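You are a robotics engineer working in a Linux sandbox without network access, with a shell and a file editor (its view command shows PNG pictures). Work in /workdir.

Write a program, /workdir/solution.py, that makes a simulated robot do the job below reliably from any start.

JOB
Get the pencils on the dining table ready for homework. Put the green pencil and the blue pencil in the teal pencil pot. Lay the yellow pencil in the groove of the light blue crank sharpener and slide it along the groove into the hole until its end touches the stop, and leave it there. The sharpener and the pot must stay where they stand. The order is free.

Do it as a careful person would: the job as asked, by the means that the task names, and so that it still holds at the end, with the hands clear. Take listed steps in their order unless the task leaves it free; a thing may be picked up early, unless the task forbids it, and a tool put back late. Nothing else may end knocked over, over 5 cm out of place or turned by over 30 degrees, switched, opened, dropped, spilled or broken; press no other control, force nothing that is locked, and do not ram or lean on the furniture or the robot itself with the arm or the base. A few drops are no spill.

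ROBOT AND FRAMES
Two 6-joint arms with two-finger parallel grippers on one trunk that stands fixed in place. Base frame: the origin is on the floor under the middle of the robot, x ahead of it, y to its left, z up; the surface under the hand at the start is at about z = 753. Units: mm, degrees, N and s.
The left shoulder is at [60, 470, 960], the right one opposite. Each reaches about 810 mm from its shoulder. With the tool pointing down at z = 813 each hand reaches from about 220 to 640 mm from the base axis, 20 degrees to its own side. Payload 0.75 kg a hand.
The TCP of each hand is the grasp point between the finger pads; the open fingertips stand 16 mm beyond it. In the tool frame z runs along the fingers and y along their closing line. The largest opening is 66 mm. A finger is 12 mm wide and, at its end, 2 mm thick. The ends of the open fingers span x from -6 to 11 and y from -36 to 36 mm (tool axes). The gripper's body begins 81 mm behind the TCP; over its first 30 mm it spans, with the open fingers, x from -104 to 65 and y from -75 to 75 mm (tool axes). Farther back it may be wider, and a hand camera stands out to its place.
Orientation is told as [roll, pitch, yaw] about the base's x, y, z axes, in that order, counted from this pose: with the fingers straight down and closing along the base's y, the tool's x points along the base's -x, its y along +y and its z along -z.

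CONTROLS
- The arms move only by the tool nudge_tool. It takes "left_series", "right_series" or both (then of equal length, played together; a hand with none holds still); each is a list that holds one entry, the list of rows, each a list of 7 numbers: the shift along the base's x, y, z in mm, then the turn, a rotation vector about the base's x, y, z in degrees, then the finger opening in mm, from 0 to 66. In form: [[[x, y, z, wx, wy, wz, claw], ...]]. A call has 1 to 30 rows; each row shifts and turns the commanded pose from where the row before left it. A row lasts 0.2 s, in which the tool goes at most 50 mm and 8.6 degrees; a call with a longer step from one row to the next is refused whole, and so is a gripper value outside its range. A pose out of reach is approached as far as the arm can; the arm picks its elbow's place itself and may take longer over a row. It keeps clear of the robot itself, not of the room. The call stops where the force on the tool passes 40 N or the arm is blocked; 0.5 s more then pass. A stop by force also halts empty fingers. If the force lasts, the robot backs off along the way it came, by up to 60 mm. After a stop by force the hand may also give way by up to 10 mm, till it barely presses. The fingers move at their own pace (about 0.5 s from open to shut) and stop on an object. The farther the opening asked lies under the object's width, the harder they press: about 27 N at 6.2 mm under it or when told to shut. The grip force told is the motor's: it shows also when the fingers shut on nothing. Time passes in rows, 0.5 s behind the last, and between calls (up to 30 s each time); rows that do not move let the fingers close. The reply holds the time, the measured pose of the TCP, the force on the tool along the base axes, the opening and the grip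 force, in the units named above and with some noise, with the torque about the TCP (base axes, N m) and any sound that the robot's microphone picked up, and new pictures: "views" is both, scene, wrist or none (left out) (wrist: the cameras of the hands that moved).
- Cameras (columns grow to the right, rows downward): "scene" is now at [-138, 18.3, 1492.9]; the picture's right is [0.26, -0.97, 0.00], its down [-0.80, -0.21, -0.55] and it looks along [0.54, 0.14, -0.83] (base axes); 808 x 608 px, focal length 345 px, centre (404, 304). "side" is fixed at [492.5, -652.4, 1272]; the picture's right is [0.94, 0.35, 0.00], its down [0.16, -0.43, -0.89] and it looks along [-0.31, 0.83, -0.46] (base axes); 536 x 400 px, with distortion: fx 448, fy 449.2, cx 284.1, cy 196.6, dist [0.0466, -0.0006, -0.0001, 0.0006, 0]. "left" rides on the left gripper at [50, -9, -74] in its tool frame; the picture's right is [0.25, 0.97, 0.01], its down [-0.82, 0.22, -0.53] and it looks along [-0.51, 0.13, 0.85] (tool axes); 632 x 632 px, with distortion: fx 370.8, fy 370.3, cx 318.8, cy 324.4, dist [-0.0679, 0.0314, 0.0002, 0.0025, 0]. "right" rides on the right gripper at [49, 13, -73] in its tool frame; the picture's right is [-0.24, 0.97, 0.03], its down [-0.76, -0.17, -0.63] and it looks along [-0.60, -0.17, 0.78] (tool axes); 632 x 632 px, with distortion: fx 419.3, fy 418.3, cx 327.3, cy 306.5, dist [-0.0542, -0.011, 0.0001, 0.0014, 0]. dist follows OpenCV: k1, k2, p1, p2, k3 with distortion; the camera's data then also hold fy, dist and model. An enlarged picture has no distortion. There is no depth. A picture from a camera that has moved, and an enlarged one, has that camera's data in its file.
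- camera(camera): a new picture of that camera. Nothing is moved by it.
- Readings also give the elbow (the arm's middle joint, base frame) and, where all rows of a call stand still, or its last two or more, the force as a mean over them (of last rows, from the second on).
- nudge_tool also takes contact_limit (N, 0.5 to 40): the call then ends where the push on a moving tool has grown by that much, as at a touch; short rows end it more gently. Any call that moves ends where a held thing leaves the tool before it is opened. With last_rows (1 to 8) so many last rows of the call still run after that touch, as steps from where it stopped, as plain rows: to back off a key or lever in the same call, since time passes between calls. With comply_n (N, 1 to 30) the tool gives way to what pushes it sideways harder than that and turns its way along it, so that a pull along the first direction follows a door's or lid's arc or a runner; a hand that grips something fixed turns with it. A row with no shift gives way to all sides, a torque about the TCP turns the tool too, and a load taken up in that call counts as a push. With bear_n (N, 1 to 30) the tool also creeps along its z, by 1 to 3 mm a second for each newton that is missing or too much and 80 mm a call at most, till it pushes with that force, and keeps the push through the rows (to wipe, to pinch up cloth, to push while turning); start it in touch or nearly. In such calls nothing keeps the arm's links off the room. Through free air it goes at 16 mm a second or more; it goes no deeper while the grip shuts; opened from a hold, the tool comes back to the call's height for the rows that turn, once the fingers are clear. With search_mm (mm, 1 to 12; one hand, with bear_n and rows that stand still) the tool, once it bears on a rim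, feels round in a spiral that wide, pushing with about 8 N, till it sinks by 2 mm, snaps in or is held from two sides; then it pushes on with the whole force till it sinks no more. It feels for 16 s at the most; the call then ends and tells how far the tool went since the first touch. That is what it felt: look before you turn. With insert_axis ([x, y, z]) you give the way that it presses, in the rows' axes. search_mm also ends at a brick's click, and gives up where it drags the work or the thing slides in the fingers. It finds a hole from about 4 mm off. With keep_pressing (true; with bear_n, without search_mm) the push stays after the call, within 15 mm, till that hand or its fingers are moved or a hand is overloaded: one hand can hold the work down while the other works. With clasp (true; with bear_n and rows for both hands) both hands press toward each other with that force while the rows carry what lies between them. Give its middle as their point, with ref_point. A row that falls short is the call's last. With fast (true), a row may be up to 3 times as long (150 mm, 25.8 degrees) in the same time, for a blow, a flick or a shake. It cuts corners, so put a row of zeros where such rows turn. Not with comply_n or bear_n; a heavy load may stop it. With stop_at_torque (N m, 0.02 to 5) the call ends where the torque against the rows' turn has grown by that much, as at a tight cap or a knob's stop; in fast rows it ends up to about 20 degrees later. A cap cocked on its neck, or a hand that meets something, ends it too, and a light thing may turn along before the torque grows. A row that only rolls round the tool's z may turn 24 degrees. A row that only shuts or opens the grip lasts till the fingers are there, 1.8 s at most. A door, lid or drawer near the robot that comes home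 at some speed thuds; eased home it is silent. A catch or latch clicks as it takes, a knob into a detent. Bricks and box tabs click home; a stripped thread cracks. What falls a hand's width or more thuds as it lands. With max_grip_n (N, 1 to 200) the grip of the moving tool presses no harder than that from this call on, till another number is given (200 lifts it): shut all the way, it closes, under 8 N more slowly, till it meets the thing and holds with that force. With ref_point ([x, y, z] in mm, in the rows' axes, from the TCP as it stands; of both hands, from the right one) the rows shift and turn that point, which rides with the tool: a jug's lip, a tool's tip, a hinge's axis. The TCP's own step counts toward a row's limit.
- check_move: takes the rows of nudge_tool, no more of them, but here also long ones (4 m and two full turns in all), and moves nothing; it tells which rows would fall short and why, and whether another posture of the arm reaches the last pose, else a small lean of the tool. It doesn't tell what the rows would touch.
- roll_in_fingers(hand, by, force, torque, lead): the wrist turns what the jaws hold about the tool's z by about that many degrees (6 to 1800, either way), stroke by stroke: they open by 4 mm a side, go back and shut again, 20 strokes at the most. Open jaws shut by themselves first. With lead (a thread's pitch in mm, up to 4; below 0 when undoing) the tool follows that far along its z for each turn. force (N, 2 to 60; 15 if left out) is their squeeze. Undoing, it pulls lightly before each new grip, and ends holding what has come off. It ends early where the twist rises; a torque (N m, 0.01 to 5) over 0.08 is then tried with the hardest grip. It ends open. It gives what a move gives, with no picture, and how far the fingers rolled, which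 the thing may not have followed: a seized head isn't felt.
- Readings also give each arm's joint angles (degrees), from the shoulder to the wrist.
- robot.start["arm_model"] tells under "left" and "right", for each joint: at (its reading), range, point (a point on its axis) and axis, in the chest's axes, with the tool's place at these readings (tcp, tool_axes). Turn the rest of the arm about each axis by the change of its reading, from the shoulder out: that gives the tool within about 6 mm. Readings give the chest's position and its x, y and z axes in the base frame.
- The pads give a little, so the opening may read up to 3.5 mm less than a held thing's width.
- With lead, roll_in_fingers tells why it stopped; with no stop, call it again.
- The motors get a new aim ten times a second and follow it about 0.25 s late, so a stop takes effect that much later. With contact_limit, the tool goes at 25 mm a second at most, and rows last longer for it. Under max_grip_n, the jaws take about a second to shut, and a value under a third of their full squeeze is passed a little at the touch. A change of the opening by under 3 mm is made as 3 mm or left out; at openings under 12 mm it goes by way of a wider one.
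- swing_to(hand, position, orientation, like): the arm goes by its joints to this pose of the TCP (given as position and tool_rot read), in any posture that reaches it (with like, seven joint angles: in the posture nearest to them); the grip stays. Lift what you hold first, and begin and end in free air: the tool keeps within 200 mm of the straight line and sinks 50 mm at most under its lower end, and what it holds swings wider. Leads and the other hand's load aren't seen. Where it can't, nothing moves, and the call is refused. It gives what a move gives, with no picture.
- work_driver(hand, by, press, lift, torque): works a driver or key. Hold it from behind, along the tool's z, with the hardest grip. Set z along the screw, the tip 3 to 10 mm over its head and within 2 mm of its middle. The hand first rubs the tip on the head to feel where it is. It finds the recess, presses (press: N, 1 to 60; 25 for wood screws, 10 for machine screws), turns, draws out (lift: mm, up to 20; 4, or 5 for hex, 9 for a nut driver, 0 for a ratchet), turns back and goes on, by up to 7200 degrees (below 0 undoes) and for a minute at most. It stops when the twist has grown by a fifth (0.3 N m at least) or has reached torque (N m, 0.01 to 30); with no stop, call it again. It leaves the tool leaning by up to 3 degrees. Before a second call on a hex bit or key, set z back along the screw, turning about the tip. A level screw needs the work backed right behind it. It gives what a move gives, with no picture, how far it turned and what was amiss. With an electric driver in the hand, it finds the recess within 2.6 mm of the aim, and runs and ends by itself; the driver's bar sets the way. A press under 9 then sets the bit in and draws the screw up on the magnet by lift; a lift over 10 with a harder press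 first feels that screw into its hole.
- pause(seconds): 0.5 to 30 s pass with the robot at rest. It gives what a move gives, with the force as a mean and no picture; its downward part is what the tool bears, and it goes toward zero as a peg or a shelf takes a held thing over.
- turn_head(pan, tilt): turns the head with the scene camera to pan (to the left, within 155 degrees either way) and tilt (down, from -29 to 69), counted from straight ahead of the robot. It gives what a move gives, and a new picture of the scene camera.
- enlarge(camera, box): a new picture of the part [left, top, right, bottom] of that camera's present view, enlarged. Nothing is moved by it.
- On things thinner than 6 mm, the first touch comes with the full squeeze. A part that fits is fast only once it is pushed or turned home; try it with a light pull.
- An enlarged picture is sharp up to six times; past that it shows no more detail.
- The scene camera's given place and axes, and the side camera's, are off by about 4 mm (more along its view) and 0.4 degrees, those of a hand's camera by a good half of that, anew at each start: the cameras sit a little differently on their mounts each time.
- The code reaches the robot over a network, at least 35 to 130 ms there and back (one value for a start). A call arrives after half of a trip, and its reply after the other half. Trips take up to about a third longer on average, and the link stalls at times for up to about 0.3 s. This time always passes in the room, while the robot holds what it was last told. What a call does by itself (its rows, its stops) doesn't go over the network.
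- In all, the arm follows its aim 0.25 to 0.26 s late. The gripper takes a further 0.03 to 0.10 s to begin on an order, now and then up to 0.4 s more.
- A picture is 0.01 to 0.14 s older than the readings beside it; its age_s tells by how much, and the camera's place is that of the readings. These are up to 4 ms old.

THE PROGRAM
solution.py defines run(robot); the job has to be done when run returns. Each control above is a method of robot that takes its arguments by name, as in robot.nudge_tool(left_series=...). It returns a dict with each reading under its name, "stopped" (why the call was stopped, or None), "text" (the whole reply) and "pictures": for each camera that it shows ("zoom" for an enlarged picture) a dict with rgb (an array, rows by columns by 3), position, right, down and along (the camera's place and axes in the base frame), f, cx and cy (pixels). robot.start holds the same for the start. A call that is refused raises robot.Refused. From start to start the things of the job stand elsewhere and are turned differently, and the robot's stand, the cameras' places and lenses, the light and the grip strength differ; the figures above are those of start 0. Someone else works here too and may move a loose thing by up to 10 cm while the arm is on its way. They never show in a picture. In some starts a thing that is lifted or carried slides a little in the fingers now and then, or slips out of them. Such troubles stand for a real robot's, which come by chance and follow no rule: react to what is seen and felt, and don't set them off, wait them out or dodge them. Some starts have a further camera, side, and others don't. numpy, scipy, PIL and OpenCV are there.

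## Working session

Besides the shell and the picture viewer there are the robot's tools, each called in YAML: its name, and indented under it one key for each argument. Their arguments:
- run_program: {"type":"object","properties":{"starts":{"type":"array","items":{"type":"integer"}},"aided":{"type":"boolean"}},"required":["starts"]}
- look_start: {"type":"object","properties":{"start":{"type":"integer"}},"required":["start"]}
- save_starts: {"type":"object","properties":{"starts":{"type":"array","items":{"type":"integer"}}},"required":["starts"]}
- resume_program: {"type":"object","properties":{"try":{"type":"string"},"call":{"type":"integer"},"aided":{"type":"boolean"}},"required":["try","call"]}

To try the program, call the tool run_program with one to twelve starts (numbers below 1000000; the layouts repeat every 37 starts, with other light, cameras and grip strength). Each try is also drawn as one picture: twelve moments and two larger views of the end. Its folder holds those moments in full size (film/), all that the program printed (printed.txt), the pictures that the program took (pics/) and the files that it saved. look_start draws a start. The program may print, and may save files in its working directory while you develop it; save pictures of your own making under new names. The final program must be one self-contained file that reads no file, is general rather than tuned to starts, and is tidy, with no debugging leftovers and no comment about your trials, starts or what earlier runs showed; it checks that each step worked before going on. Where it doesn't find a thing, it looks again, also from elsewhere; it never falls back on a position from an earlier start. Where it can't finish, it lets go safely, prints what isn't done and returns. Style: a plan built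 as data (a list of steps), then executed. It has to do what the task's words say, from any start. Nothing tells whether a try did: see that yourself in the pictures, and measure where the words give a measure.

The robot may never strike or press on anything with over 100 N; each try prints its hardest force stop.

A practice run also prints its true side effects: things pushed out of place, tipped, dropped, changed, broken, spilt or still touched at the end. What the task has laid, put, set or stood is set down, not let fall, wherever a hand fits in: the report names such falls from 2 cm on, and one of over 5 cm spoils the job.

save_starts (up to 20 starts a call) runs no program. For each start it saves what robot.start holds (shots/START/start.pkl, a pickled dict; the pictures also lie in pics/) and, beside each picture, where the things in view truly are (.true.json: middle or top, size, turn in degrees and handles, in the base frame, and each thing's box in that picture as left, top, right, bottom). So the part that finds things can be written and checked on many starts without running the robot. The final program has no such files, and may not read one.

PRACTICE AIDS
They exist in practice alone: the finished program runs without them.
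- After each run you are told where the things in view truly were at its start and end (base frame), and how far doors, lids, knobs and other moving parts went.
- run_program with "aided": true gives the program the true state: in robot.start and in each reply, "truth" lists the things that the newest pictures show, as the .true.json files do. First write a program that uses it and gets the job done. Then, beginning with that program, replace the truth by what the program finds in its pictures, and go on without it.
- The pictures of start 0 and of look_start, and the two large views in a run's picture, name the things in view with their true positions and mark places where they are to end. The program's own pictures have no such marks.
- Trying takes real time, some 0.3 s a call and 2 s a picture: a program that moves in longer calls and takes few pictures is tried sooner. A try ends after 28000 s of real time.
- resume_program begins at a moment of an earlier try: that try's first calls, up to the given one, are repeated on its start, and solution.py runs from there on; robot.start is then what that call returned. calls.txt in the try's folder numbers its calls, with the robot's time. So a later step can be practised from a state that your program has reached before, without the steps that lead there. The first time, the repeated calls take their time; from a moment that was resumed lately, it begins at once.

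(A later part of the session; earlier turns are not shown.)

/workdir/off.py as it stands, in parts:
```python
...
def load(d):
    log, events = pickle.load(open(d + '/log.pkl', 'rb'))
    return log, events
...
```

```bash
cd /workdir && cat src/g_*; cat dev/hook.py dev/drop.py dev/askew.py; cat tc.sh tr.py
```

```text
# ---------------------------------------------------------------------------- actions

class Worker:
    """The looks, moves and checks that the steps of the plan are made of."""

    HEAD_VIEWS = [(0, 53), (20, 45), (-20, 62)]
    LOOKOUTS = [(350, 140, 0), (430, 60, 0), (480, 200, 0), (440, 120, 70), (330, 40, -40)]    # x, y outward, turn
    PARKED = np.array([250.0, 450.0, 1060.0])
    MIRROR = {"left": np.array([1, 1, 1]), "right": np.array([1, -1, 1])}
    PUSH_HEIGHT, PUSH_PITCH = 3.6, 6.0

    def __init__(self, robot):
        self.robot = robot
        self.arms = {side: Arm(robot, side) for side in SIDES}
        self.world = World(self.arms)
        self.planner = Planner(self.world)
        self.scene, self.parked = None, set()
        self.askew, self.stopped_at = set(), {}
        for side in SIDES:
            self.world.see(side, Picture(robot.start["pictures"][side]))

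    # Moving.

    def held_by(self, side):
        return next((name for name in PENCILS if self.world.rides_on(name) == side), None)

    def park(self, side):
        if side in self.parked:
            return
        arm, rest = self.arms[side], Pose(self.PARKED * self.MIRROR[side], FINGERS_DOWN)
        if self.world.corner is not None:
            arm.follow(self.planner.route(side, rest, arm.width, self.held_by(side)), 40)
        arm.swing_to(rest)
        self.parked.add(side)

    def travel(self, side, target, opening):
        self.park(SIDES[side == SIDES[0]])
        arm, name = self.arms[side], self.held_by(side)
        waypoints = self.planner.route(side, target, max(opening, arm.width), name)
        self.parked.discard(side)
        arm.opening = opening
        arm.follow(waypoints, 25 if name else 40)
        if name:
            self.world.loosen(name, World.SAG_IN_FINGERS)

    def move_by(self, side, shift):
        self.arms[side].follow(self.planner.line(side, self.world.pose(side), shift), 12)

    def move_to(self, side, target):
        self.arms[side].follow([self.world.joints_for(side, target)], 8)

    def inch_to(self, side, target):
        self.arms[side].inch(self.world.joints_for(side, target))

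    def lower_to(self, side, target, point, near=0.4):
        """The last millimetres down, until a point of the tool is there or held up; give the gap left."""
        def gap():
            return (self.world.pose(side).out(point) - target.out(point))[2]

        unmet = 0.0
        for share in (0.4, 0, 0, 0, 0):
            if gap() < near or unmet > 3:
                break
            wanted = share * gap()
            self.inch_to(side, target.shifted(UP * wanted))
            unmet += max(gap() - wanted - 4 * share, 0)
        return gap()

    # Looking.

    def zoom(self, points):
        pixels = self.scene.pixel(self.world.camera("scene", self.scene).into(points))
        box = np.clip([pixels.min(0), pixels.max(0)], 0, self.scene.size).ravel()
        return Picture(self.robot.enlarge(camera="scene", box=box.astype(int).tolist())["pictures"]["zoom"])

    def overview(self):
        return self.zoom(self.world.pose("table").out(np.stack(grid([200, 700], [-340, 380], [0, 100]), -1)))

    def close_up(self, name):
        middle = self.world.pose(name).out(SHAPES[name].MIDDLE)
        picture = self.zoom(middle + np.stack(grid([-130, 130], [-120, 120], [0]), -1))
        return picture, self.world.see("scene", picture)

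    def look(self, side, *names, needed=True):
        """Look with a hand's camera and check that the named things are where they were."""
        before = {name: self.world.pose(name).out(SHAPES[name].MIDDLE) for name in names}
        seats = self.world.seats
        for _ in range(2):
            matches = self.world.see(side, self.arms[side].picture())
            missing = [name for name in names if name not in matches]
            if not (missing and needed):
                break
        else:
            raise Trouble(f"the {side} camera does not show the {TITLES[missing[0]]}")
        for name in names:
            moved = norm(self.world.pose(name).out(SHAPES[name].MIDDLE) - before[name]) > 8
            if self.world.seats[name] is not seats[name] and (
                    moved or dot(self.world.seats[name].near.R[:, 0], seats[name].near.R[:, 0]) < 0.98):
                raise Trouble(f"the {TITLES[name]} is not where it was")
        return not missing

    def look_round(self, side, enough):
        """Look down on the table from one place after another until enough is known."""
        for x, y, turn in self.LOOKOUTS:
            mirror = self.MIRROR[side]
            target = self.world.pose("table") @ Pose(mirror * [x, y, 250], rot(UP * turn * mirror[1]) @ FINGERS_DOWN)
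            if not enough():
                self.travel(side, target, WIDE_OPEN)
                picture = self.arms[side].picture()
                self.world.see(side, picture)
                for name in PENCILS:
                    self.world.find_in_pot(name, side, picture)
                    self.world.find_in_groove(name, side, picture)
                if not enough():
                    self.world.see(side, picture, search=PENCILS)

    def survey(self):
        """Clear the hands away and find out anew where everything is."""
        world = self.world
        for side in SIDES:
            self.park(side)
        for name, shape in SOLIDS.items():
            world.loosen(name, shape.FREE)
        for pan, tilt in self.HEAD_VIEWS:
            if self.scene is None:
                self.scene = Picture(self.robot.turn_head(pan=pan, tilt=tilt)["pictures"]["scene"])
            for name in PENCILS:
                world.forget(name)
            overview = self.overview()
            found = world.see("scene", overview, search=SOLIDS)
            world.find_table_corner(overview)
            if all(name in found for name in SOLIDS):
                break
            self.scene = None
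        else:
            raise Trouble("the pot and the sharpener are not both in view")
        picture, _ = self.close_up("pot")
        for name in PENCILS:
            world.find_in_pot(name, "scene", picture)
        picture, _ = self.close_up("sharpener")
        for name in PENCILS:
            world.find_in_groove(name, "scene", picture)
        world.see("scene", overview, search=PENCILS)
        for name in PENCILS:
            if world.rides_on(name) == "table":
                self.close_up(name)
        for side in SIDES:
            self.look_round(side, lambda: all(name in world.seats for name in PENCILS))
            self.park(side)

    # Handling pencils.

    def view(self, name, grasp):
        """Look at a pencil from above, with the hand turned as it will be for the grasp."""
        world, shape, side = self.world, PENCILS[name], grasp.side
        self.look_round(side, lambda: world.doubt(("mount", side)) < 1.3)
        facing = (world.pose(name) @ shape.ends[grasp.end] @ grasp.grip).R
        self.travel(side, Pose(world.pose(name).out(shape.MIDDLE), facing) @ Pose([15, 0, -185]), WIDE_OPEN)
        self.look(side, name)
        world.see("scene", self.overview(), search=SOLIDS)

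    def pick_up(self, name, grasp):
        """Come down astride the pencil, shut the fingers and lift it."""
        world, shape, side, arm = self.world, PENCILS[name], grasp.side, self.arms[grasp.side]

        def astride(gap):
            return (world.pose(name) @ shape.ends[grasp.end] @ grasp.grip).shifted(gap * grasp.way)

        self.travel(side, astride(45), grasp.opening)
        self.look(side, name)
        for gap in (24, 11):
            self.inch_to(side, astride(gap))
            self.look(side, name, needed=False)
        if self.planner.room(astride(0), grasp.opening, name) < -2:
            raise Trouble(f"the hand has no room at the {TITLES[name]}")
        if self.lower_to(side, astride(0), Fingers.END) > 4:
            raise Trouble(f"something holds the {side} hand up")
        arm.set_fingers(SHUT)
        if not arm.holds_pencil():
            raise Trouble(f"the fingers missed the {TITLES[name]}")
        world.take(name, side)
        self.askew.discard(name)
        self.look(side)
        self.move_by(side, 32 * grasp.way)
        world.loosen(name, World.SAG_IN_FINGERS)
        self.look(side, name)

    def put_down(self, name, goal):
        """Carry the held pencil over its place, lower it until it rests and let it go."""
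        world, shape, side = self.world, PENCILS[name], self.world.rides_on(name)
        end = "tail" if world.seated(name).R[0, 0] > 0 else "point"
        watched = [goal.on] if goal.on in SOLIDS else []

        def grip():
            return (world.seated(name) @ shape.ends[end]).inverse()

        def over(gap):
            return (world.pose(goal.on) @ place @ grip()).shifted(UP * gap)

        def aside():
            wanted = world.pose(goal.on) @ place @ shape.ends[end]
            return norm((wanted.out(shape.axis()) - world.pose(name).out(shape.axis()))[:, :2]).max()

        def look():
            self.look(side, *watched, needed=False)
            if not self.arms[side].holds_pencil():
                raise Trouble(f"the {TITLES[name]} has slipped out of the fingers")
            self.close_up(name)

        world.see("scene", self.overview(), search=SOLIDS)
        for _ in range(3):
            planned, (_, place) = grip(), self.planner.best_place(side, name, grip(), goal, end)
            if place is None:
                raise Trouble(f"the {TITLES[name]} has no place in reach")
            self.travel(side, over(goal.descent), SHUT)
            look()
            if norm(rotvec(grip().R @ planned.R.T)) < 5:
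                break
        for gap in goal.halts:
            self.inch_to(side, over(gap))
            look()
            if aside() < goal.play:
                break
        else:
            raise Trouble(f"the {TITLES[name]} does not come in line with its place")
        if gap > 20:
            self.arms[side].follow(self.planner.line(side, over(gap), UP * (15 - gap)), 10)
        if self.lower_to(side, over(0), world.seated(name).out(shape.MIDDLE), goal.play / 2) > 4.5 + goal.play:
            raise Trouble(f"something holds the {TITLES[name]} up")
        self.arms[side].set_fingers(LET_GO)
        world.hand_over(name, goal.on, 3 * Pencil.FREE)
        self.move_by(side, -40 * world.pose(side).R[:, 2])

    def effort(self, name, place):
        """How awkward it is just now to get a pencil to a place."""
        if self.is_in(name, place):
            return 0.0
        grasp = self.planner.best_grasp(name, self.planner.goal(name, place))
        return grasp.cost if grasp else 100.0

    def bring(self, name, place):
        """Take a pencil to the pot or the sharpener, or to a handier spot if it lies badly for that."""
        goal, grasp = self.planner.next_move(name, place)
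        lying = self.world.pose(name)
        try:
            self.view(name, grasp)
            grasp = self.planner.best_grasp(name, goal, [grasp.side]) or grasp
            self.pick_up(name, grasp)
        except Trouble:
            self.planner.failed_grasps.append((grasp.side, lying @ PENCILS[name].ends[grasp.end] @ grasp.grip))
            raise
        self.put_down(name, goal)

    def slide_to_stop(self, name, _):
        """Push the pencil's tail with shut fingers, in short steps, until it goes no farther."""
        world, shape = self.world, PENCILS[name]
        tip = np.array([Fingers.FRONT, 0, Fingers.TIP])
        home = SHARPENER.STOP * world.scale("sharpener") - shape.length * world.scale(name)

        def pushing(x, rise=0.0):
            at = Pose([x, 0, world.groove_floor() + self.PUSH_HEIGHT + rise], tool_axes(self.PUSH_PITCH))
            return world.pose("sharpener") @ at @ Pose(-tip)

        def tail():
            return world.seated(name).p[0]

        def misses_hole():
            point = world.seated(name).out(AHEAD * shape.length)
            return point[0] < SHARPENER.FACE + 2 and abs(point[1]) > 2.7

        def tip_at():
            at = world.pose("sharpener").into(world.pose(side).out(tip))
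            return at - UP * (world.groove_floor() + self.PUSH_HEIGHT)

        side = min(SIDES, key=lambda side: self.planner.strain(side, pushing(home)))
        self.travel(side, pushing(min(tail() + 12, SHARPENER.MOUTH - 5), 45), SHUT)
        self.look(side, "sharpener", name)
        first = min(tail(), SHARPENER.MOUTH)
        self.move_to(side, pushing(first - 24, 18))
        for back, rise in ((16, 7), (9, 1.5)):
            self.inch_to(side, pushing(first - back, rise))
            self.look(side, name)
        stood, resists = [], False
        while not resists and not misses_hole() and len(stood) < 40 and tip_at()[0] < home + 5:
            at = tip_at()
            step = np.clip((home - at[0]) / 2, 1.0, 6.0)
            if at[0] < SHARPENER.MOUTH - 1 < at[0] + step and np.abs(at[1:]).max() > 1.6:
                step = 0
            stood.append(world.pose("sharpener").p)
            self.inch_to(side, pushing(at[0] + step))
            world.loosen(name, [8, 1, 0, 0, 0, 1])
            world.loosen("sharpener", [0.7, 0.2, 0, 0, 0, 0.1])
            self.look(side, name, *["sharpener"] * int(at[0] + step > SHARPENER.MOUTH - 10))
            given_way = -world.pose("sharpener").into(np.median(stood[-5:], 0))[0]
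            resists = given_way > (0.5 if tail() > home - 2 else 1.5)
        self.move_by(side, world.pose("sharpener").R @ [-22, 0, 14])
        world.loosen(name, [10, 1, 0, 0, 0, 1])
        self.look(side, "sharpener", name)
        if misses_hole() or (resists and tail() < SHARPENER.MOUTH - 6):
            self.askew.add(name)
            raise Trouble(f"the {TITLES[name]} is not in line with the hole")
        if not resists or tail() < home - 3:
            raise Trouble(f"the {TITLES[name]} has not reached the stop")
        self.stopped_at[name] = tail()

    def let_go(self):
        """Back the hands off whatever they are at, and lay down what they hold."""
        world = self.world
        for side, arm in self.arms.items():
            name, lift = self.held_by(side), 35
            if name and not arm.holds_pencil():
                world.forget(name)
                name = None
            if side in self.parked or world.corner is None:
                continue
            if name:
                over_pot = world.pose("pot").into(world.pose(name).out(PENCILS[name].axis(10)))
                if norm(over_pot[:, :2]).min() < POT.RIM:
                    lift = max(lift, POT.HEIGHT + 20 - over_pot[:, 2].min())
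            elif arm.opening == SHUT and arm.width > 2.5:
                arm.set_fingers(min(arm.width + 10, WIDE_OPEN))
            self.move_by(side, UP * lift)
            if name:
                arm.swing_to(arm.reading)
                self.put_down(name, self.planner.table_goal(name, self.planner.pot_goal(name)))

    # Checks, by the last survey.

    def is_found(self, name):
        return name in self.world.seats

    def is_in(self, name, place):
        return self.world.rides_on(name) == place and name not in self.askew

    def is_at_stop(self, name, place):
        return self.is_in(name, place) and self.world.seated(name).p[0] > self.stopped_at.get(name, np.inf) - 3
_R = [None]; _W = [None]; _T = []
def _note(*a):
    _T.append("%d " % (len(_R[0].log) - 1) + " ".join(str(v) for v in a))
def _plain(seats):
    return {n: (s.on, s.near.p, s.near.R, s.pivot) for n, s in seats.items()}
def _snap(w):
    return dict(x=w.x.copy(), P=w.P.astype(np.float64), seats=_plain(w.seats), votes=dict(w.votes), lf={s: (p.p, p.R) for s, p in w.looked_from.items()},
                corner=None if w.corner is None else (w.corner.p, w.corner.R), arms={s: (a.reading.p, a.reading.R, a.q, a.width) for s, a in w.arms.items()})
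def _state(w, side):
    t = w.pose(side); out = ["tipz %.1f" % (min(t.out([x, y * w.arms[side].width / 2, Fingers.TIP])[2] for x in (Fingers.BACK, Fingers.FRONT) for y in (-1, 1)) - w.pose("table").p[2]), "w %.1f" % w.arms[side].width]
    for n in w.seats:
        rel = w.pose(n).into(t.out(Fingers.END)); on = w.rides_on(n)
        if n in PENCILS and on == side:
            s = w.seated(n); out.append("%s in hand %s pitch %.1f yaw %.1f" % (n[0], rel.round(1), np.degrees(np.arcsin(s.R[2, 0])), np.degrees(np.arcsin(s.R[1, 0]))))
            f = "sharpener" if n == "yellow" else "pot"; e = w.pose(f).into(w.pose(n).out(PENCILS[n].axis()))
            if norm(e[:, :2]).min() < 40: out.append("ends %s %s" % (e[0].round(1), e[1].round(1)))
        elif n in PENCILS and on == "table" and PENCILS[n].distance(rel) < 60: out.append("%s %s" % (n[0], rel.round(1)))
        elif n in PENCILS and on == "sharpener":
            out.append("tail %s tip %s sh %s" % (w.seated(n).p.round(2), w.pose("sharpener").into(t.out([Fingers.FRONT, 0, Fingers.TIP])).round(1), w.seated("sharpener").p[:2].round(1)))
    return " ".join(out)
_see = World.see
def see(self, source, picture, search=(), **kw):
    before = _snap(self); seats = self.seats; t = time.time()
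    m = _see(self, source, picture, search, **kw)
    _R[0].events.append(dict(call=picture.call, source=source, search=list(search), kw=kw, before=before, after=_snap(self), found=list(m)))
    _note(" see", source, "".join(n[0].upper() if n in self.seats and self.seats[n] is not seats.get(n) else n[0] for n in m), _state(self, source) if source in SIDES else "")
    return m
World.see = see
_pinit = Picture.__init__
def _pi(self, data):
    _pinit(self, data); self.call = len(_R[0].log) - 1 if _R[0] else 0
Picture.__init__ = _pi
def _wrap(name):
    f = getattr(Worker, name)
    def g(self, *a, **k):
        _W[0] = self
        extra = ["%s %s %s o%d c%.1f" % (x.side, x.end, np.r_[x.grip.out(Fingers.END)[0], Rotation.from_matrix(x.grip.R @ np.diag([1, -1, -1])).as_euler('ZXY', degrees=True) * [1, 1, -1]].round(), x.opening, x.cost) for x in a if isinstance(x, Grasp)]
        _note(name, *[x for x in a if isinstance(x, str)], *[x.on for x in a if isinstance(x, Goal)], *extra)
        try:
            r = f(self, *a, **k)
        except Trouble as e:
            _note("TROUBLE", e); raise
        if name == "lower_to": _note(" ->", _state(self.world, a[0]))
        if name == "survey": _note(" ->", {n: self.world.rides_on(n) for n in PENCILS})
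        return r
    setattr(Worker, name, g)
for _n in "survey pick_up put_down lower_to slide_to_stop let_go".split(): _wrap(_n)
_inch = Arm.inch
def inch(self, q):
    p = self.reading.p; q0 = self.q; _inch(self, q); _note("  inch", (self.kin.pose(q).p - p).round(1), "miss", (self.reading.p - self.kin.pose(q).p).round(1))
    _R[0].inches.append((q0, q, self.q, self._lead()))
Arm.inch = inch
TRIES = 4
_run = run
def run(robot):
    _R[0] = Recorder(robot); t = time.time()
    try:
        _run(_R[0])
    except Exception:
        traceback.print_exc()
    _R[0].save(); open("trace.txt", "w").write("\n".join(_T) + "\nreal %.0f s\n" % (time.time() - t))
TRIES = 8
_rng = np.random.default_rng(int(time.time() * 1000) % 100000); _drops = {"green": 1, "blue": 1, "yellow": 2}
_travel = Worker.travel
def travel(self, side, target, opening):
    name = self.held_by(side)
    if not name or not _drops[name]:
        return _travel(self, side, target, opening)
    _drops[name] -= 1
    arm = self.arms[side]; send = arm._send
    def cut(poses, rest, **k):
        n = int(len(poses) * _rng.uniform(0.35, 1.0)) + 1
        del arm._send
        send(poses[:n], 0); arm.opening = 20; send([], 2); arm.opening = SHUT; send([], 5)
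        raise Trouble(f"test drop of {name} at {n}/{len(poses)}")
    arm._send = cut
    _travel(self, side, target, opening)
Worker.travel = travel
_gg = Planner.groove_goal; _sk = [1]
def groove_goal(self, name):
    g = _gg(self, name)
    if _sk[0] and self.world.rides_on(name) == "sharpener": _sk[0] = 0
    if _sk[0]:
        g = g._replace(places=g.places @ Pose([0, -1.5, 0], rot(UP * 2.6)))
    return g
Planner.groove_goal = groove_goal
#!/bin/bash
# compact trace: tc.sh RUN from to
awk -v a=$2 -v b=$3 '$1>=a && $1<=b' runs/$1/trace.txt | grep -v "${4:-see scene}" | sed 's/ see left//; s/ see right//; s/ w [0-9.]*//' | awk '/inch/{printf "%s ", $0; next}1' | tr -s ' '
# truth changes over a run: python3 tr.py RUN
import pickle,sys,numpy as np
log,_=pickle.load(open('runs/'+sys.argv[1]+'/log.pkl','rb'));last={}
names=sys.argv[2].split(',') if len(sys.argv)>2 else ['pencil pot','crank pencil sharpener']
lo,hi=(int(sys.argv[3]),int(sys.argv[4])) if len(sys.argv)>3 else (0,1e9)
for i,(n,kw,r) in enumerate(log):
    if not lo<=i<=hi: continue
    for t in r.get('truth') or []:
        if t['name'] in names:
            v=(t['name'][:8],tuple(t['centre']),t['yaw'],tuple(t['foot_top_z']))
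            if v not in last: print(i,*v);last[v]=1
```

```bash
cd /workdir && ./tc.sh 021_start44 60 90; echo ....; python3 tr.py 021_start44 "coloured pencil" 60 100;  echo ....; ./tc.sh 021_start44 180 215; python3 tr.py 021_start44 "pencil" 100 215
```

```text
61 g tipz 44.2 g [105.7 0.2 41.7] b [19. 27.6 41.8]
62 inch [ -1.7 0.4 -20.1] miss [ 0. -0.2 0.5] 63 g tipz 24.3 g [106.1 0.3 21.7] b [19.2 28.2 21.9]
64 inch [ -1.1 0.4 -13.1] miss [ 0.4 -0.5 -0.8] 65 g tipz 10.1 g [106. 0.6 7.5] b [19. 28.3 7.7]
65 lower_to right
66 inch [-1.2 0.7 -5.9] miss [-0.8 0.4 0.9] 67 inch [ 0.7 -0.4 -4.8] miss [-0.5 0. -1.5] 67 -> tipz -1.1 g [107.6 -0. -3.7] b [20.2 29.5 -3.6]
69 gb tipz -0.8 g in hand [106.3 1.4 -4.4] pitch -12.8 yaw -0.8 b [25. 30.3 -3.2]
71 gb tipz 31.0 g in hand [105.9 1.4 -4.5] pitch -15.7 yaw -0.8 b [25.9 29.7 28.6]
71 put_down green pot
75 s tipz 208.9 g in hand [105.8 1.4 -4.5] pitch -15.7 yaw -0.8 ends [ -3.6 -9.8 114.3] [ 8.9 30.7 237.2]
77 inch [-1.4 -2.3 -2. ] miss [ 0.1 0.1 -8. ] 78 s tipz 199.3 g in hand [105.9 1.4 -4.5] pitch -15.7 yaw -0.8 ends [ -3.4 -11.3 104.5] [ 8.2 28.4 227.7]
80 lower_to right
81 inch [-1.2 2.2 -8.1] miss [ 0.2 0. -2.4] 81 -> tipz 107.9 g in hand [105.9 1.4 -4.5] pitch -15.7 yaw -0.8 ends [ -2.5 -11. 12.8] [ 7.8 28.1 136.4]
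83 survey
....
60 coloured (418.0, -81.0, 753.0) 178.0 (742.0, 763.0)
60 coloured (387.0, -30.0, 746.0) 113.0 (742.0, 750.0)
68 coloured (419.0, -81.0, 753.0) 176.0 (742.0, 763.0)
70 coloured (419.0, -80.0, 785.0) 177.0 (775.0, 795.0)
73 coloured (553.0, 37.0, 928.0) -105.0 (875.0, 982.0)
74 coloured (555.0, 38.0, 919.0) -106.0 (866.0, 973.0)
75 coloured (555.0, 37.0, 919.0) -106.0 (866.0, 973.0)
77 coloured (554.0, 36.0, 909.0) -106.0 (856.0, 963.0)
78 coloured (554.0, 36.0, 910.0) -106.0 (856.0, 963.0)
80 coloured (555.0, 33.0, 828.0) -107.0 (776.0, 881.0)
81 coloured (554.0, 36.0, 818.0) -107.0 (766.0, 871.0)
82 coloured (554.0, 35.0, 803.0) -106.0 (742.0, 863.0)
....
183 -> {'green': 'table', 'blue': 'pot', 'yellow': 'table'}
185 lspY tipz 168.3
186 pick_up yellow left tail [ 12. -20. 0. 5.] o20 c7.2
188 spY tipz 43.3 y [13.9 -1. 40.3]
189 inch [ -1.6 -1.2 -19.2] miss [-0.8 0.9 -2.4] 190 sy tipz 21.8 y [12. 1.2 18.8]
191 inch [ 1.1 -0.5 -10.6] miss [-2.3 1.6 -3.2] 192 y tipz 8.0 y [12.2 3.1 5.1]
192 lower_to left
193 inch [ 2.3 -1.6 -4.6] miss [ 1.4 -1.3 0.3] 194 inch [-1.4 1.3 -3.4] miss [ 1. -0.8 0.7] 195 inch [-1. 0.8 -0.7] miss [ 0.8 -0.6 0.8] 196 inch [-0.8 0.6 -0.8] miss [ 0.7 -0.4 0.6] 197 inch [-0.7 0.4 -0.6] miss [ 0.8 -0.9 1.1] 197 -> tipz 1.2 y [11.8 -1.3 -1.7]
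199 y tipz 1.4 y in hand [13.1 0. -3.7] pitch 3.8 yaw 0.8
201 py tipz 35.7 y in hand [13.4 -0.1 -3.7] pitch 3.4 yaw 0.8
201 put_down yellow sharpener
204 sy tipz 81.3 y in hand [13.7 -0.2 -3.7] pitch 3.8 yaw 0.7 ends [-109.9 -1.9 85.3] [-6. 2.5 84.8]
206 inch [ -0.4 0.5 -14.8] miss [-0.2 0.8 -0.6] 207 sy tipz 65.6 y in hand [13.7 -0.1 -3.8] pitch 2.0 yaw 0.6 ends [-110.2 -0.4 69.2] [-6.4 4.1 73. ]
208 lower_to left
209 inch [ 1.3 -0.8 -8.9] miss [-1.4 0.4 -2. ] 210 inch [ 1.5 -0.4 -5.1] miss [ 0.5 -0.7 0.9] 211 inch [-0.5 0.7 -0.9] miss [ 3.5 -1. 1.5] 212 inch [-3.5 1. -1.5] miss [-2. 1. -1.1] 212 -> tipz 48.5 y in hand [13.7 -0.1 -3.8] pitch 2.0 yaw 0.6 ends [-111.9 0.1 52.6] [-8. 4.4 52. ]
214 survey
100 pencil (460.0, 65.0, 746.0) 108.0 (742.0, 750.0)
103 pencil (460.0, 64.0, 746.0) 108.0 (742.0, 750.0)
105 pencil (459.0, 65.0, 774.0) 109.0 (768.0, 781.0)
108 pencil (472.0, 115.0, 897.0) 79.0 (893.0, 902.0)
109 pencil (484.0, 124.0, 751.0) 54.0 (742.0, 760.0)
198 pencil (491.0, 111.0, 753.0) 34.0 (742.0, 764.0)
200 pencil (492.0, 111.0, 788.0) 34.0 (776.0, 799.0)
201 pencil (492.0, 111.0, 788.0) 34.0 (777.0, 799.0)
203 pencil (490.0, 158.0, 832.0) 17.0 (823.0, 842.0)
206 pencil (490.0, 159.0, 817.0) 17.0 (807.0, 827.0)
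209 pencil (489.0, 159.0, 804.0) 18.0 (796.0, 812.0)
210 pencil (491.0, 158.0, 800.0) 17.0 (792.0, 808.0)
211 pencil (494.0, 158.0, 801.0) 18.0 (792.0, 809.0)
212 pencil (488.0, 159.0, 798.0) 17.0 (790.0, 806.0)
213 pencil (489.0, 160.0, 796.0) 17.0 (792.0, 800.0)
```

```bash
cd /workdir && awk '$1>=40 && $1<=92' runs/021_start44/trace.txt | grep -v inch | cut -c1-80; cat rv.py; python3 rv.py -500 021_start44 72 75 76 78 79 
```

```text
40  see scene spgby 
43 TROUBLE test drop of green at 27/47
43 let_go
44 survey
47  see scene sp 
48  see scene p 
49  see scene s 
49  see scene spGY 
50  see scene pgy 
51  see scene spy 
53  see left lsgy tipz 229.6 w 66.0
53  see left lsgBy tipz 229.9 w 66.0
55  -> {'green': 'table', 'blue': 'table', 'yellow': 'table'}
58  see right rpgy tipz 168.8 w 66.0
59  see scene spgy 
59 pick_up green right point [23. -0.  0. 12.] o20 c0.5
61  see right g tipz 44.2 w 20.0 g [105.7   0.2  41.7] b [19.  27.6 41.8]
63  see right g tipz 24.3 w 20.0 g [106.1   0.3  21.7] b [19.2 28.2 21.9]
65  see right g tipz 10.1 w 20.0 g [106.    0.6   7.5] b [19.  28.3  7.7]
65 lower_to right
67  -> tipz -1.1 w 20.0 g [107.6  -0.   -3.7] b [20.2 29.5 -3.6]
69  see right gb tipz -0.8 w 6.2 g in hand [106.3   1.4  -4.4] pitch -12.8 yaw -
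71  see right gb tipz 31.0 w 6.2 g in hand [105.9   1.4  -4.5] pitch -15.7 yaw -
71 put_down green pot
72  see scene spby 
75  see right s tipz 208.9 w 6.2 g in hand [105.8   1.4  -4.5] pitch -15.7 yaw -
76  see scene sp 
78  see right s tipz 199.3 w 6.2 g in hand [105.9   1.4  -4.5] pitch -15.7 yaw -
79  see scene sp 
80 lower_to right
81  -> tipz 107.9 w 6.2 g in hand [105.9   1.4  -4.5] pitch -15.7 yaw -0.8 ends 
83 survey
86  see scene sP 
87  see scene p 
88  see scene s 
88  see scene spGBY 
89  see scene spg 
90  see scene by 
91  see scene spgby 
91  -> {'green': 'table', 'blue': 'table', 'yellow': 'table'}
# review: python3 rv.py RUN call [call...]   (-r: redo the match with the present code)
from off import *
def restore(W,A,s):
    W.x,W.P,W.votes=s['x'].copy(),s['P'].copy(),dict(s['votes'])
    W.seats={n:Seat(o,Pose(p,R),pv) for n,(o,p,R,pv) in s['seats'].items()};W.looked_from={k:Pose(*v) for k,v in s['lf'].items()}
    W.corner=None if s['corner'] is None else Pose(*s['corner'])
    for k,(p,R,q,w) in s['arms'].items(): A[k].reading,A[k].q,A[k].width=Pose(p,R),q,w
def event(d,call,which=0,key='before'):
    log,ev=load(d);A=fake_arms(log);W=World(A);e=[e for e in ev if e['call']==call][which];restore(W,A,e[key])
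    return W,e,pic(d,log,call,'zoom' if e['source']=='scene' else e['source']),log
if __name__=='__main__':
    a=sys.argv[1:];size=500;ims=[]
    if a[0].startswith('-'): size=int(a.pop(0)[1:])
    for c in a:
        if '_' in c: d='runs/'+c;continue
        W,e,p,log=event(d,int(c),-1);m=W.see(e['source'],p,e['search'],**e['kw'])
        print(c,e['source'],e['found'],list(m),errors(W,truth_at(log,int(c))))
        im=overlay(W,e['source'],p,m);cv2.putText(im,c,(5,25),0,1,(255,255,255),2);ims.append(im)
    mont(ims,min(len(ims),max(1600//size,2)),size,size)
72 scene ['sharpener', 'pot', 'blue', 'yellow'] ['sharpener', 'pot', 'blue', 'yellow'] s(-1.5 5.4 2.3 |1.0) p(0.7 5.5 2.3) g(-0.1 4.4 -6.8 |0.9) y(0.6 3.3 1.8 |0.6) b(2.4 2.3 1.7 |0.5)
75 right ['sharpener'] ['sharpener'] s(-2.1 4.2 1.9 |0.9) p(-0.3 4.5 1.9) g(-10.7 -31.1 0.6 |178.8) y(-0.1 2.4 1.3 |0.5) b(1.5 1.7 1.3 |0.4)
76 scene ['sharpener', 'pot'] ['sharpener', 'pot'] s(-2.2 4.3 1.7 |0.9) p(-0.4 4.6 1.7) g(-10.7 -31.0 0.5 |178.8) y(-0.2 2.5 1.2 |0.5) b(1.4 1.7 1.2 |0.4)
78 right ['sharpener'] ['sharpener'] s(-2.1 4.3 1.6 |0.9) p(-0.4 4.6 1.6) g(-9.9 -31.9 -0.4 |179.7) y(-0.2 2.5 1.0 |0.5) b(1.4 1.7 1.0 |0.4)
79 scene ['sharpener', 'pot'] ['sharpener', 'pot'] s(-2.1 4.3 1.5 |0.9) p(-0.4 4.6 1.5) g(-9.9 -31.9 -0.4 |179.7) y(-0.2 2.5 1.0 |0.5) b(1.4 1.7 1.0 |0.4)
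```

View /workdir/my/m.png

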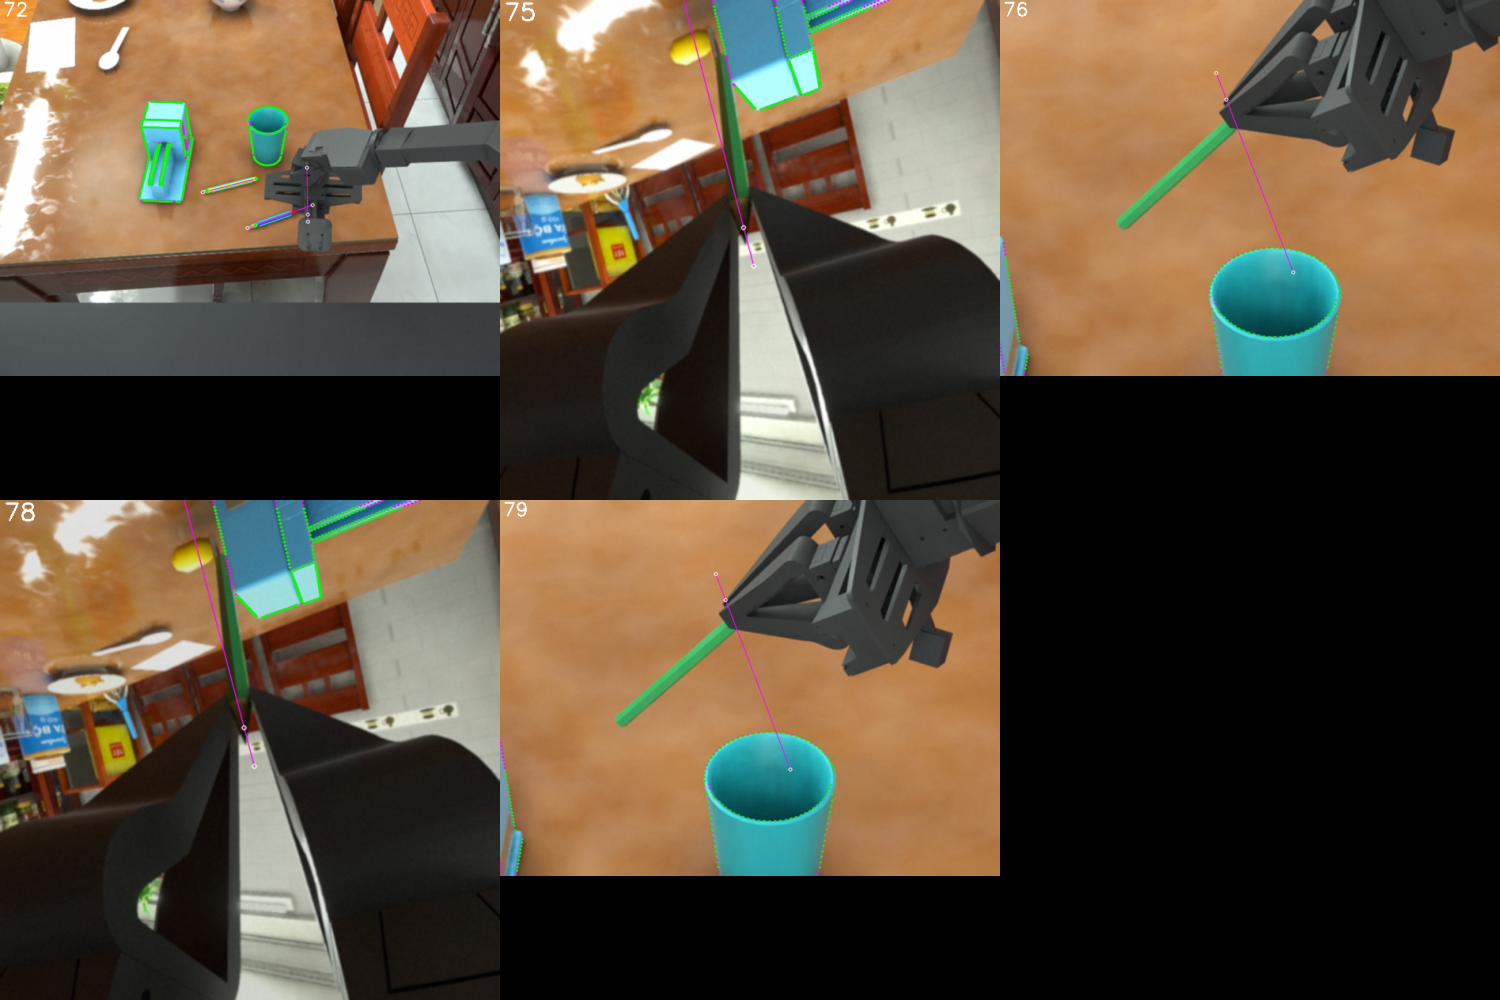

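```bash
cd /workdir && python3 rv.py -500 021_start44 185 188 190 192 199 201; python3 - <<'E'
import pickle
log,_=pickle.load(open('runs/021_start44/log.pkl','rb'))
for i in range(186,203):
    n,kw,r=log[i]
    print(i,n,r.get('left_position'),r.get('left_force'),r.get('left_width'),[(t['name'][:6],t['centre'],t['yaw']) for t in r.get('truth') or [] if t['name'] in('pencil','crank pencil sharpener')], r.get('sound'))
E
```

```text
185 left ['left', 'sharpener', 'pot', 'yellow'] ['left', 'sharpener', 'pot', 'yellow'] s(-2.2 4.9 0.6 |0.9) p(-0.6 4.3 0.6) b(5.4 4.4 1.7 |-9.1) g(64.3 4.6 -56.9 |81.2) y(-2.8 4.1 -4.9 |1.1)
188 left ['sharpener', 'pot', 'yellow'] ['sharpener', 'pot', 'yellow'] s(-2.2 5.1 0.4 |0.9) p(-0.5 4.4 0.4) b(5.5 4.5 1.5 |-9.1) g(64.5 4.6 -57.1 |81.2) y(-2.4 4.3 -5.1 |1.2)
190 left ['sharpener', 'yellow'] ['sharpener', 'yellow'] s(-2.2 5.0 0.6 |0.9) p(-0.6 4.4 0.6) b(5.4 4.5 1.7 |-9.1) g(64.4 4.6 -56.9 |81.2) y(-2.4 4.3 -4.9 |1.1)
192 left ['yellow'] ['yellow'] s(-2.2 5.0 0.7 |0.9) p(-0.6 4.4 0.7) b(5.4 4.5 1.8 |-9.1) g(64.4 4.6 -56.9 |81.2) y(-2.5 4.2 -4.9 |1.1)
199 left ['yellow'] ['yellow'] s(-42.2 20.0 0.7 |-16.1) p(-0.6 4.4 0.7) b(5.4 4.5 1.7 |-9.1) g(64.4 4.6 -56.9 |81.2) y(-0.7 4.6 -3.9 |-0.0)
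201 left ['pot', 'yellow'] ['pot', 'yellow'] s(-42.2 20.0 0.7 |-16.1) p(-0.6 4.4 0.7) b(5.4 4.5 1.7 |-9.1) g(64.4 4.6 -56.9 |81.2) y(-0.7 3.8 -4.2 |0.2)
186 enlarge None None None [('pencil', [484.0, 124.0, 751.0], 54.0), ('crank ', [506.0, 187.0, 792.0], -93.0)] None
187 nudge_tool [455.0, 83.7, 802.4] [4.6, -3.9, 5.2] 20.0 [('pencil', [484.0, 124.0, 751.0], 54.0), ('crank ', [506.0, 187.0, 792.0], -93.0)] None
188 nudge_tool [455.0, 83.7, 802.4] [5.4, -3.9, 4.8] 20.0 [('pencil', [484.0, 124.0, 751.0], 54.0), ('crank ', [506.0, 187.0, 792.0], -93.0)] None
189 nudge_tool [452.6, 83.4, 780.8] [-7.8, 9.0, 5.4] 20.0 [('pencil', [484.0, 124.0, 751.0], 54.0), ('crank ', [506.0, 187.0, 792.0], -93.0)] None
190 nudge_tool [452.6, 83.4, 780.8] [-8.3, 8.8, 3.8] 20.0 [('pencil', [484.0, 124.0, 751.0], 54.0), ('crank ', [506.0, 187.0, 792.0], -93.0)] None
191 nudge_tool [451.4, 84.5, 767.0] [-11.1, 9.5, 4.6] 20.0 [('pencil', [484.0, 124.0, 751.0], 54.0), ('crank ', [506.0, 187.0, 792.0], -93.0)] None
192 nudge_tool [451.4, 84.5, 767.0] [-10.0, 10.2, 5.2] 20.0 [('pencil', [484.0, 124.0, 751.0], 54.0), ('crank ', [506.0, 187.0, 792.0], -93.0)] None
193 nudge_tool [455.1, 81.6, 762.7] [0.9, -1.6, 4.8] 20.0 [('pencil', [484.0, 124.0, 751.0], 54.0), ('crank ', [506.0, 187.0, 792.0], -93.0)] None
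194 nudge_tool [454.7, 82.1, 760.0] [12.2, -10.6, 9.1] 20.5 [('pencil', [484.0, 124.0, 751.0], 54.0), ('crank ', [506.0, 187.0, 792.0], -93.0)] None
195 nudge_tool [454.5, 82.3, 760.1] [-6.1, 7.2, 6.3] 20.2 [('pencil', [484.0, 124.0, 751.0], 54.0), ('crank ', [506.0, 187.0, 792.0], -93.0)] None
196 nudge_tool [454.4, 82.5, 759.9] [-15.1, 13.8, 4.8] 19.8 [('pencil', [484.0, 124.0, 751.0], 54.0), ('crank ', [506.0, 187.0, 792.0], -93.0)] None
197 nudge_tool [454.5, 82.0, 760.4] [16.4, -15.9, -3.7] 20.2 [('pencil', [484.0, 124.0, 751.0], 54.0), ('crank ', [506.0, 187.0, 792.0], -93.0)] None
198 nudge_tool [453.1, 81.4, 760.5] [-0.4, 0.6, 0.4] 6.2 [('pencil', [491.0, 111.0, 753.0], 34.0), ('crank ', [546.0, 172.0, 792.0], -76.0)] None
199 nudge_tool [453.1, 81.4, 760.5] [-2.1, 0.4, -0.1] 6.2 [('pencil', [491.0, 111.0, 753.0], 34.0), ('crank ', [546.0, 172.0, 792.0], -76.0)] None
200 nudge_tool [454.1, 80.4, 794.6] [4.9, -4.9, -7.9] 6.2 [('pencil', [492.0, 111.0, 788.0], 34.0), ('crank ', [546.0, 172.0, 792.0], -76.0)] None
201 nudge_tool [454.1, 80.3, 794.8] [5.3, -4.6, -6.6] 6.2 [('pencil', [492.0, 111.0, 788.0], 34.0), ('crank ', [546.0, 172.0, 792.0], -76.0)] None
202 enlarge None None None [('pencil', [492.0, 111.0, 788.0], 34.0), ('crank ', [546.0, 172.0, 792.0], -76.0)] None
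```

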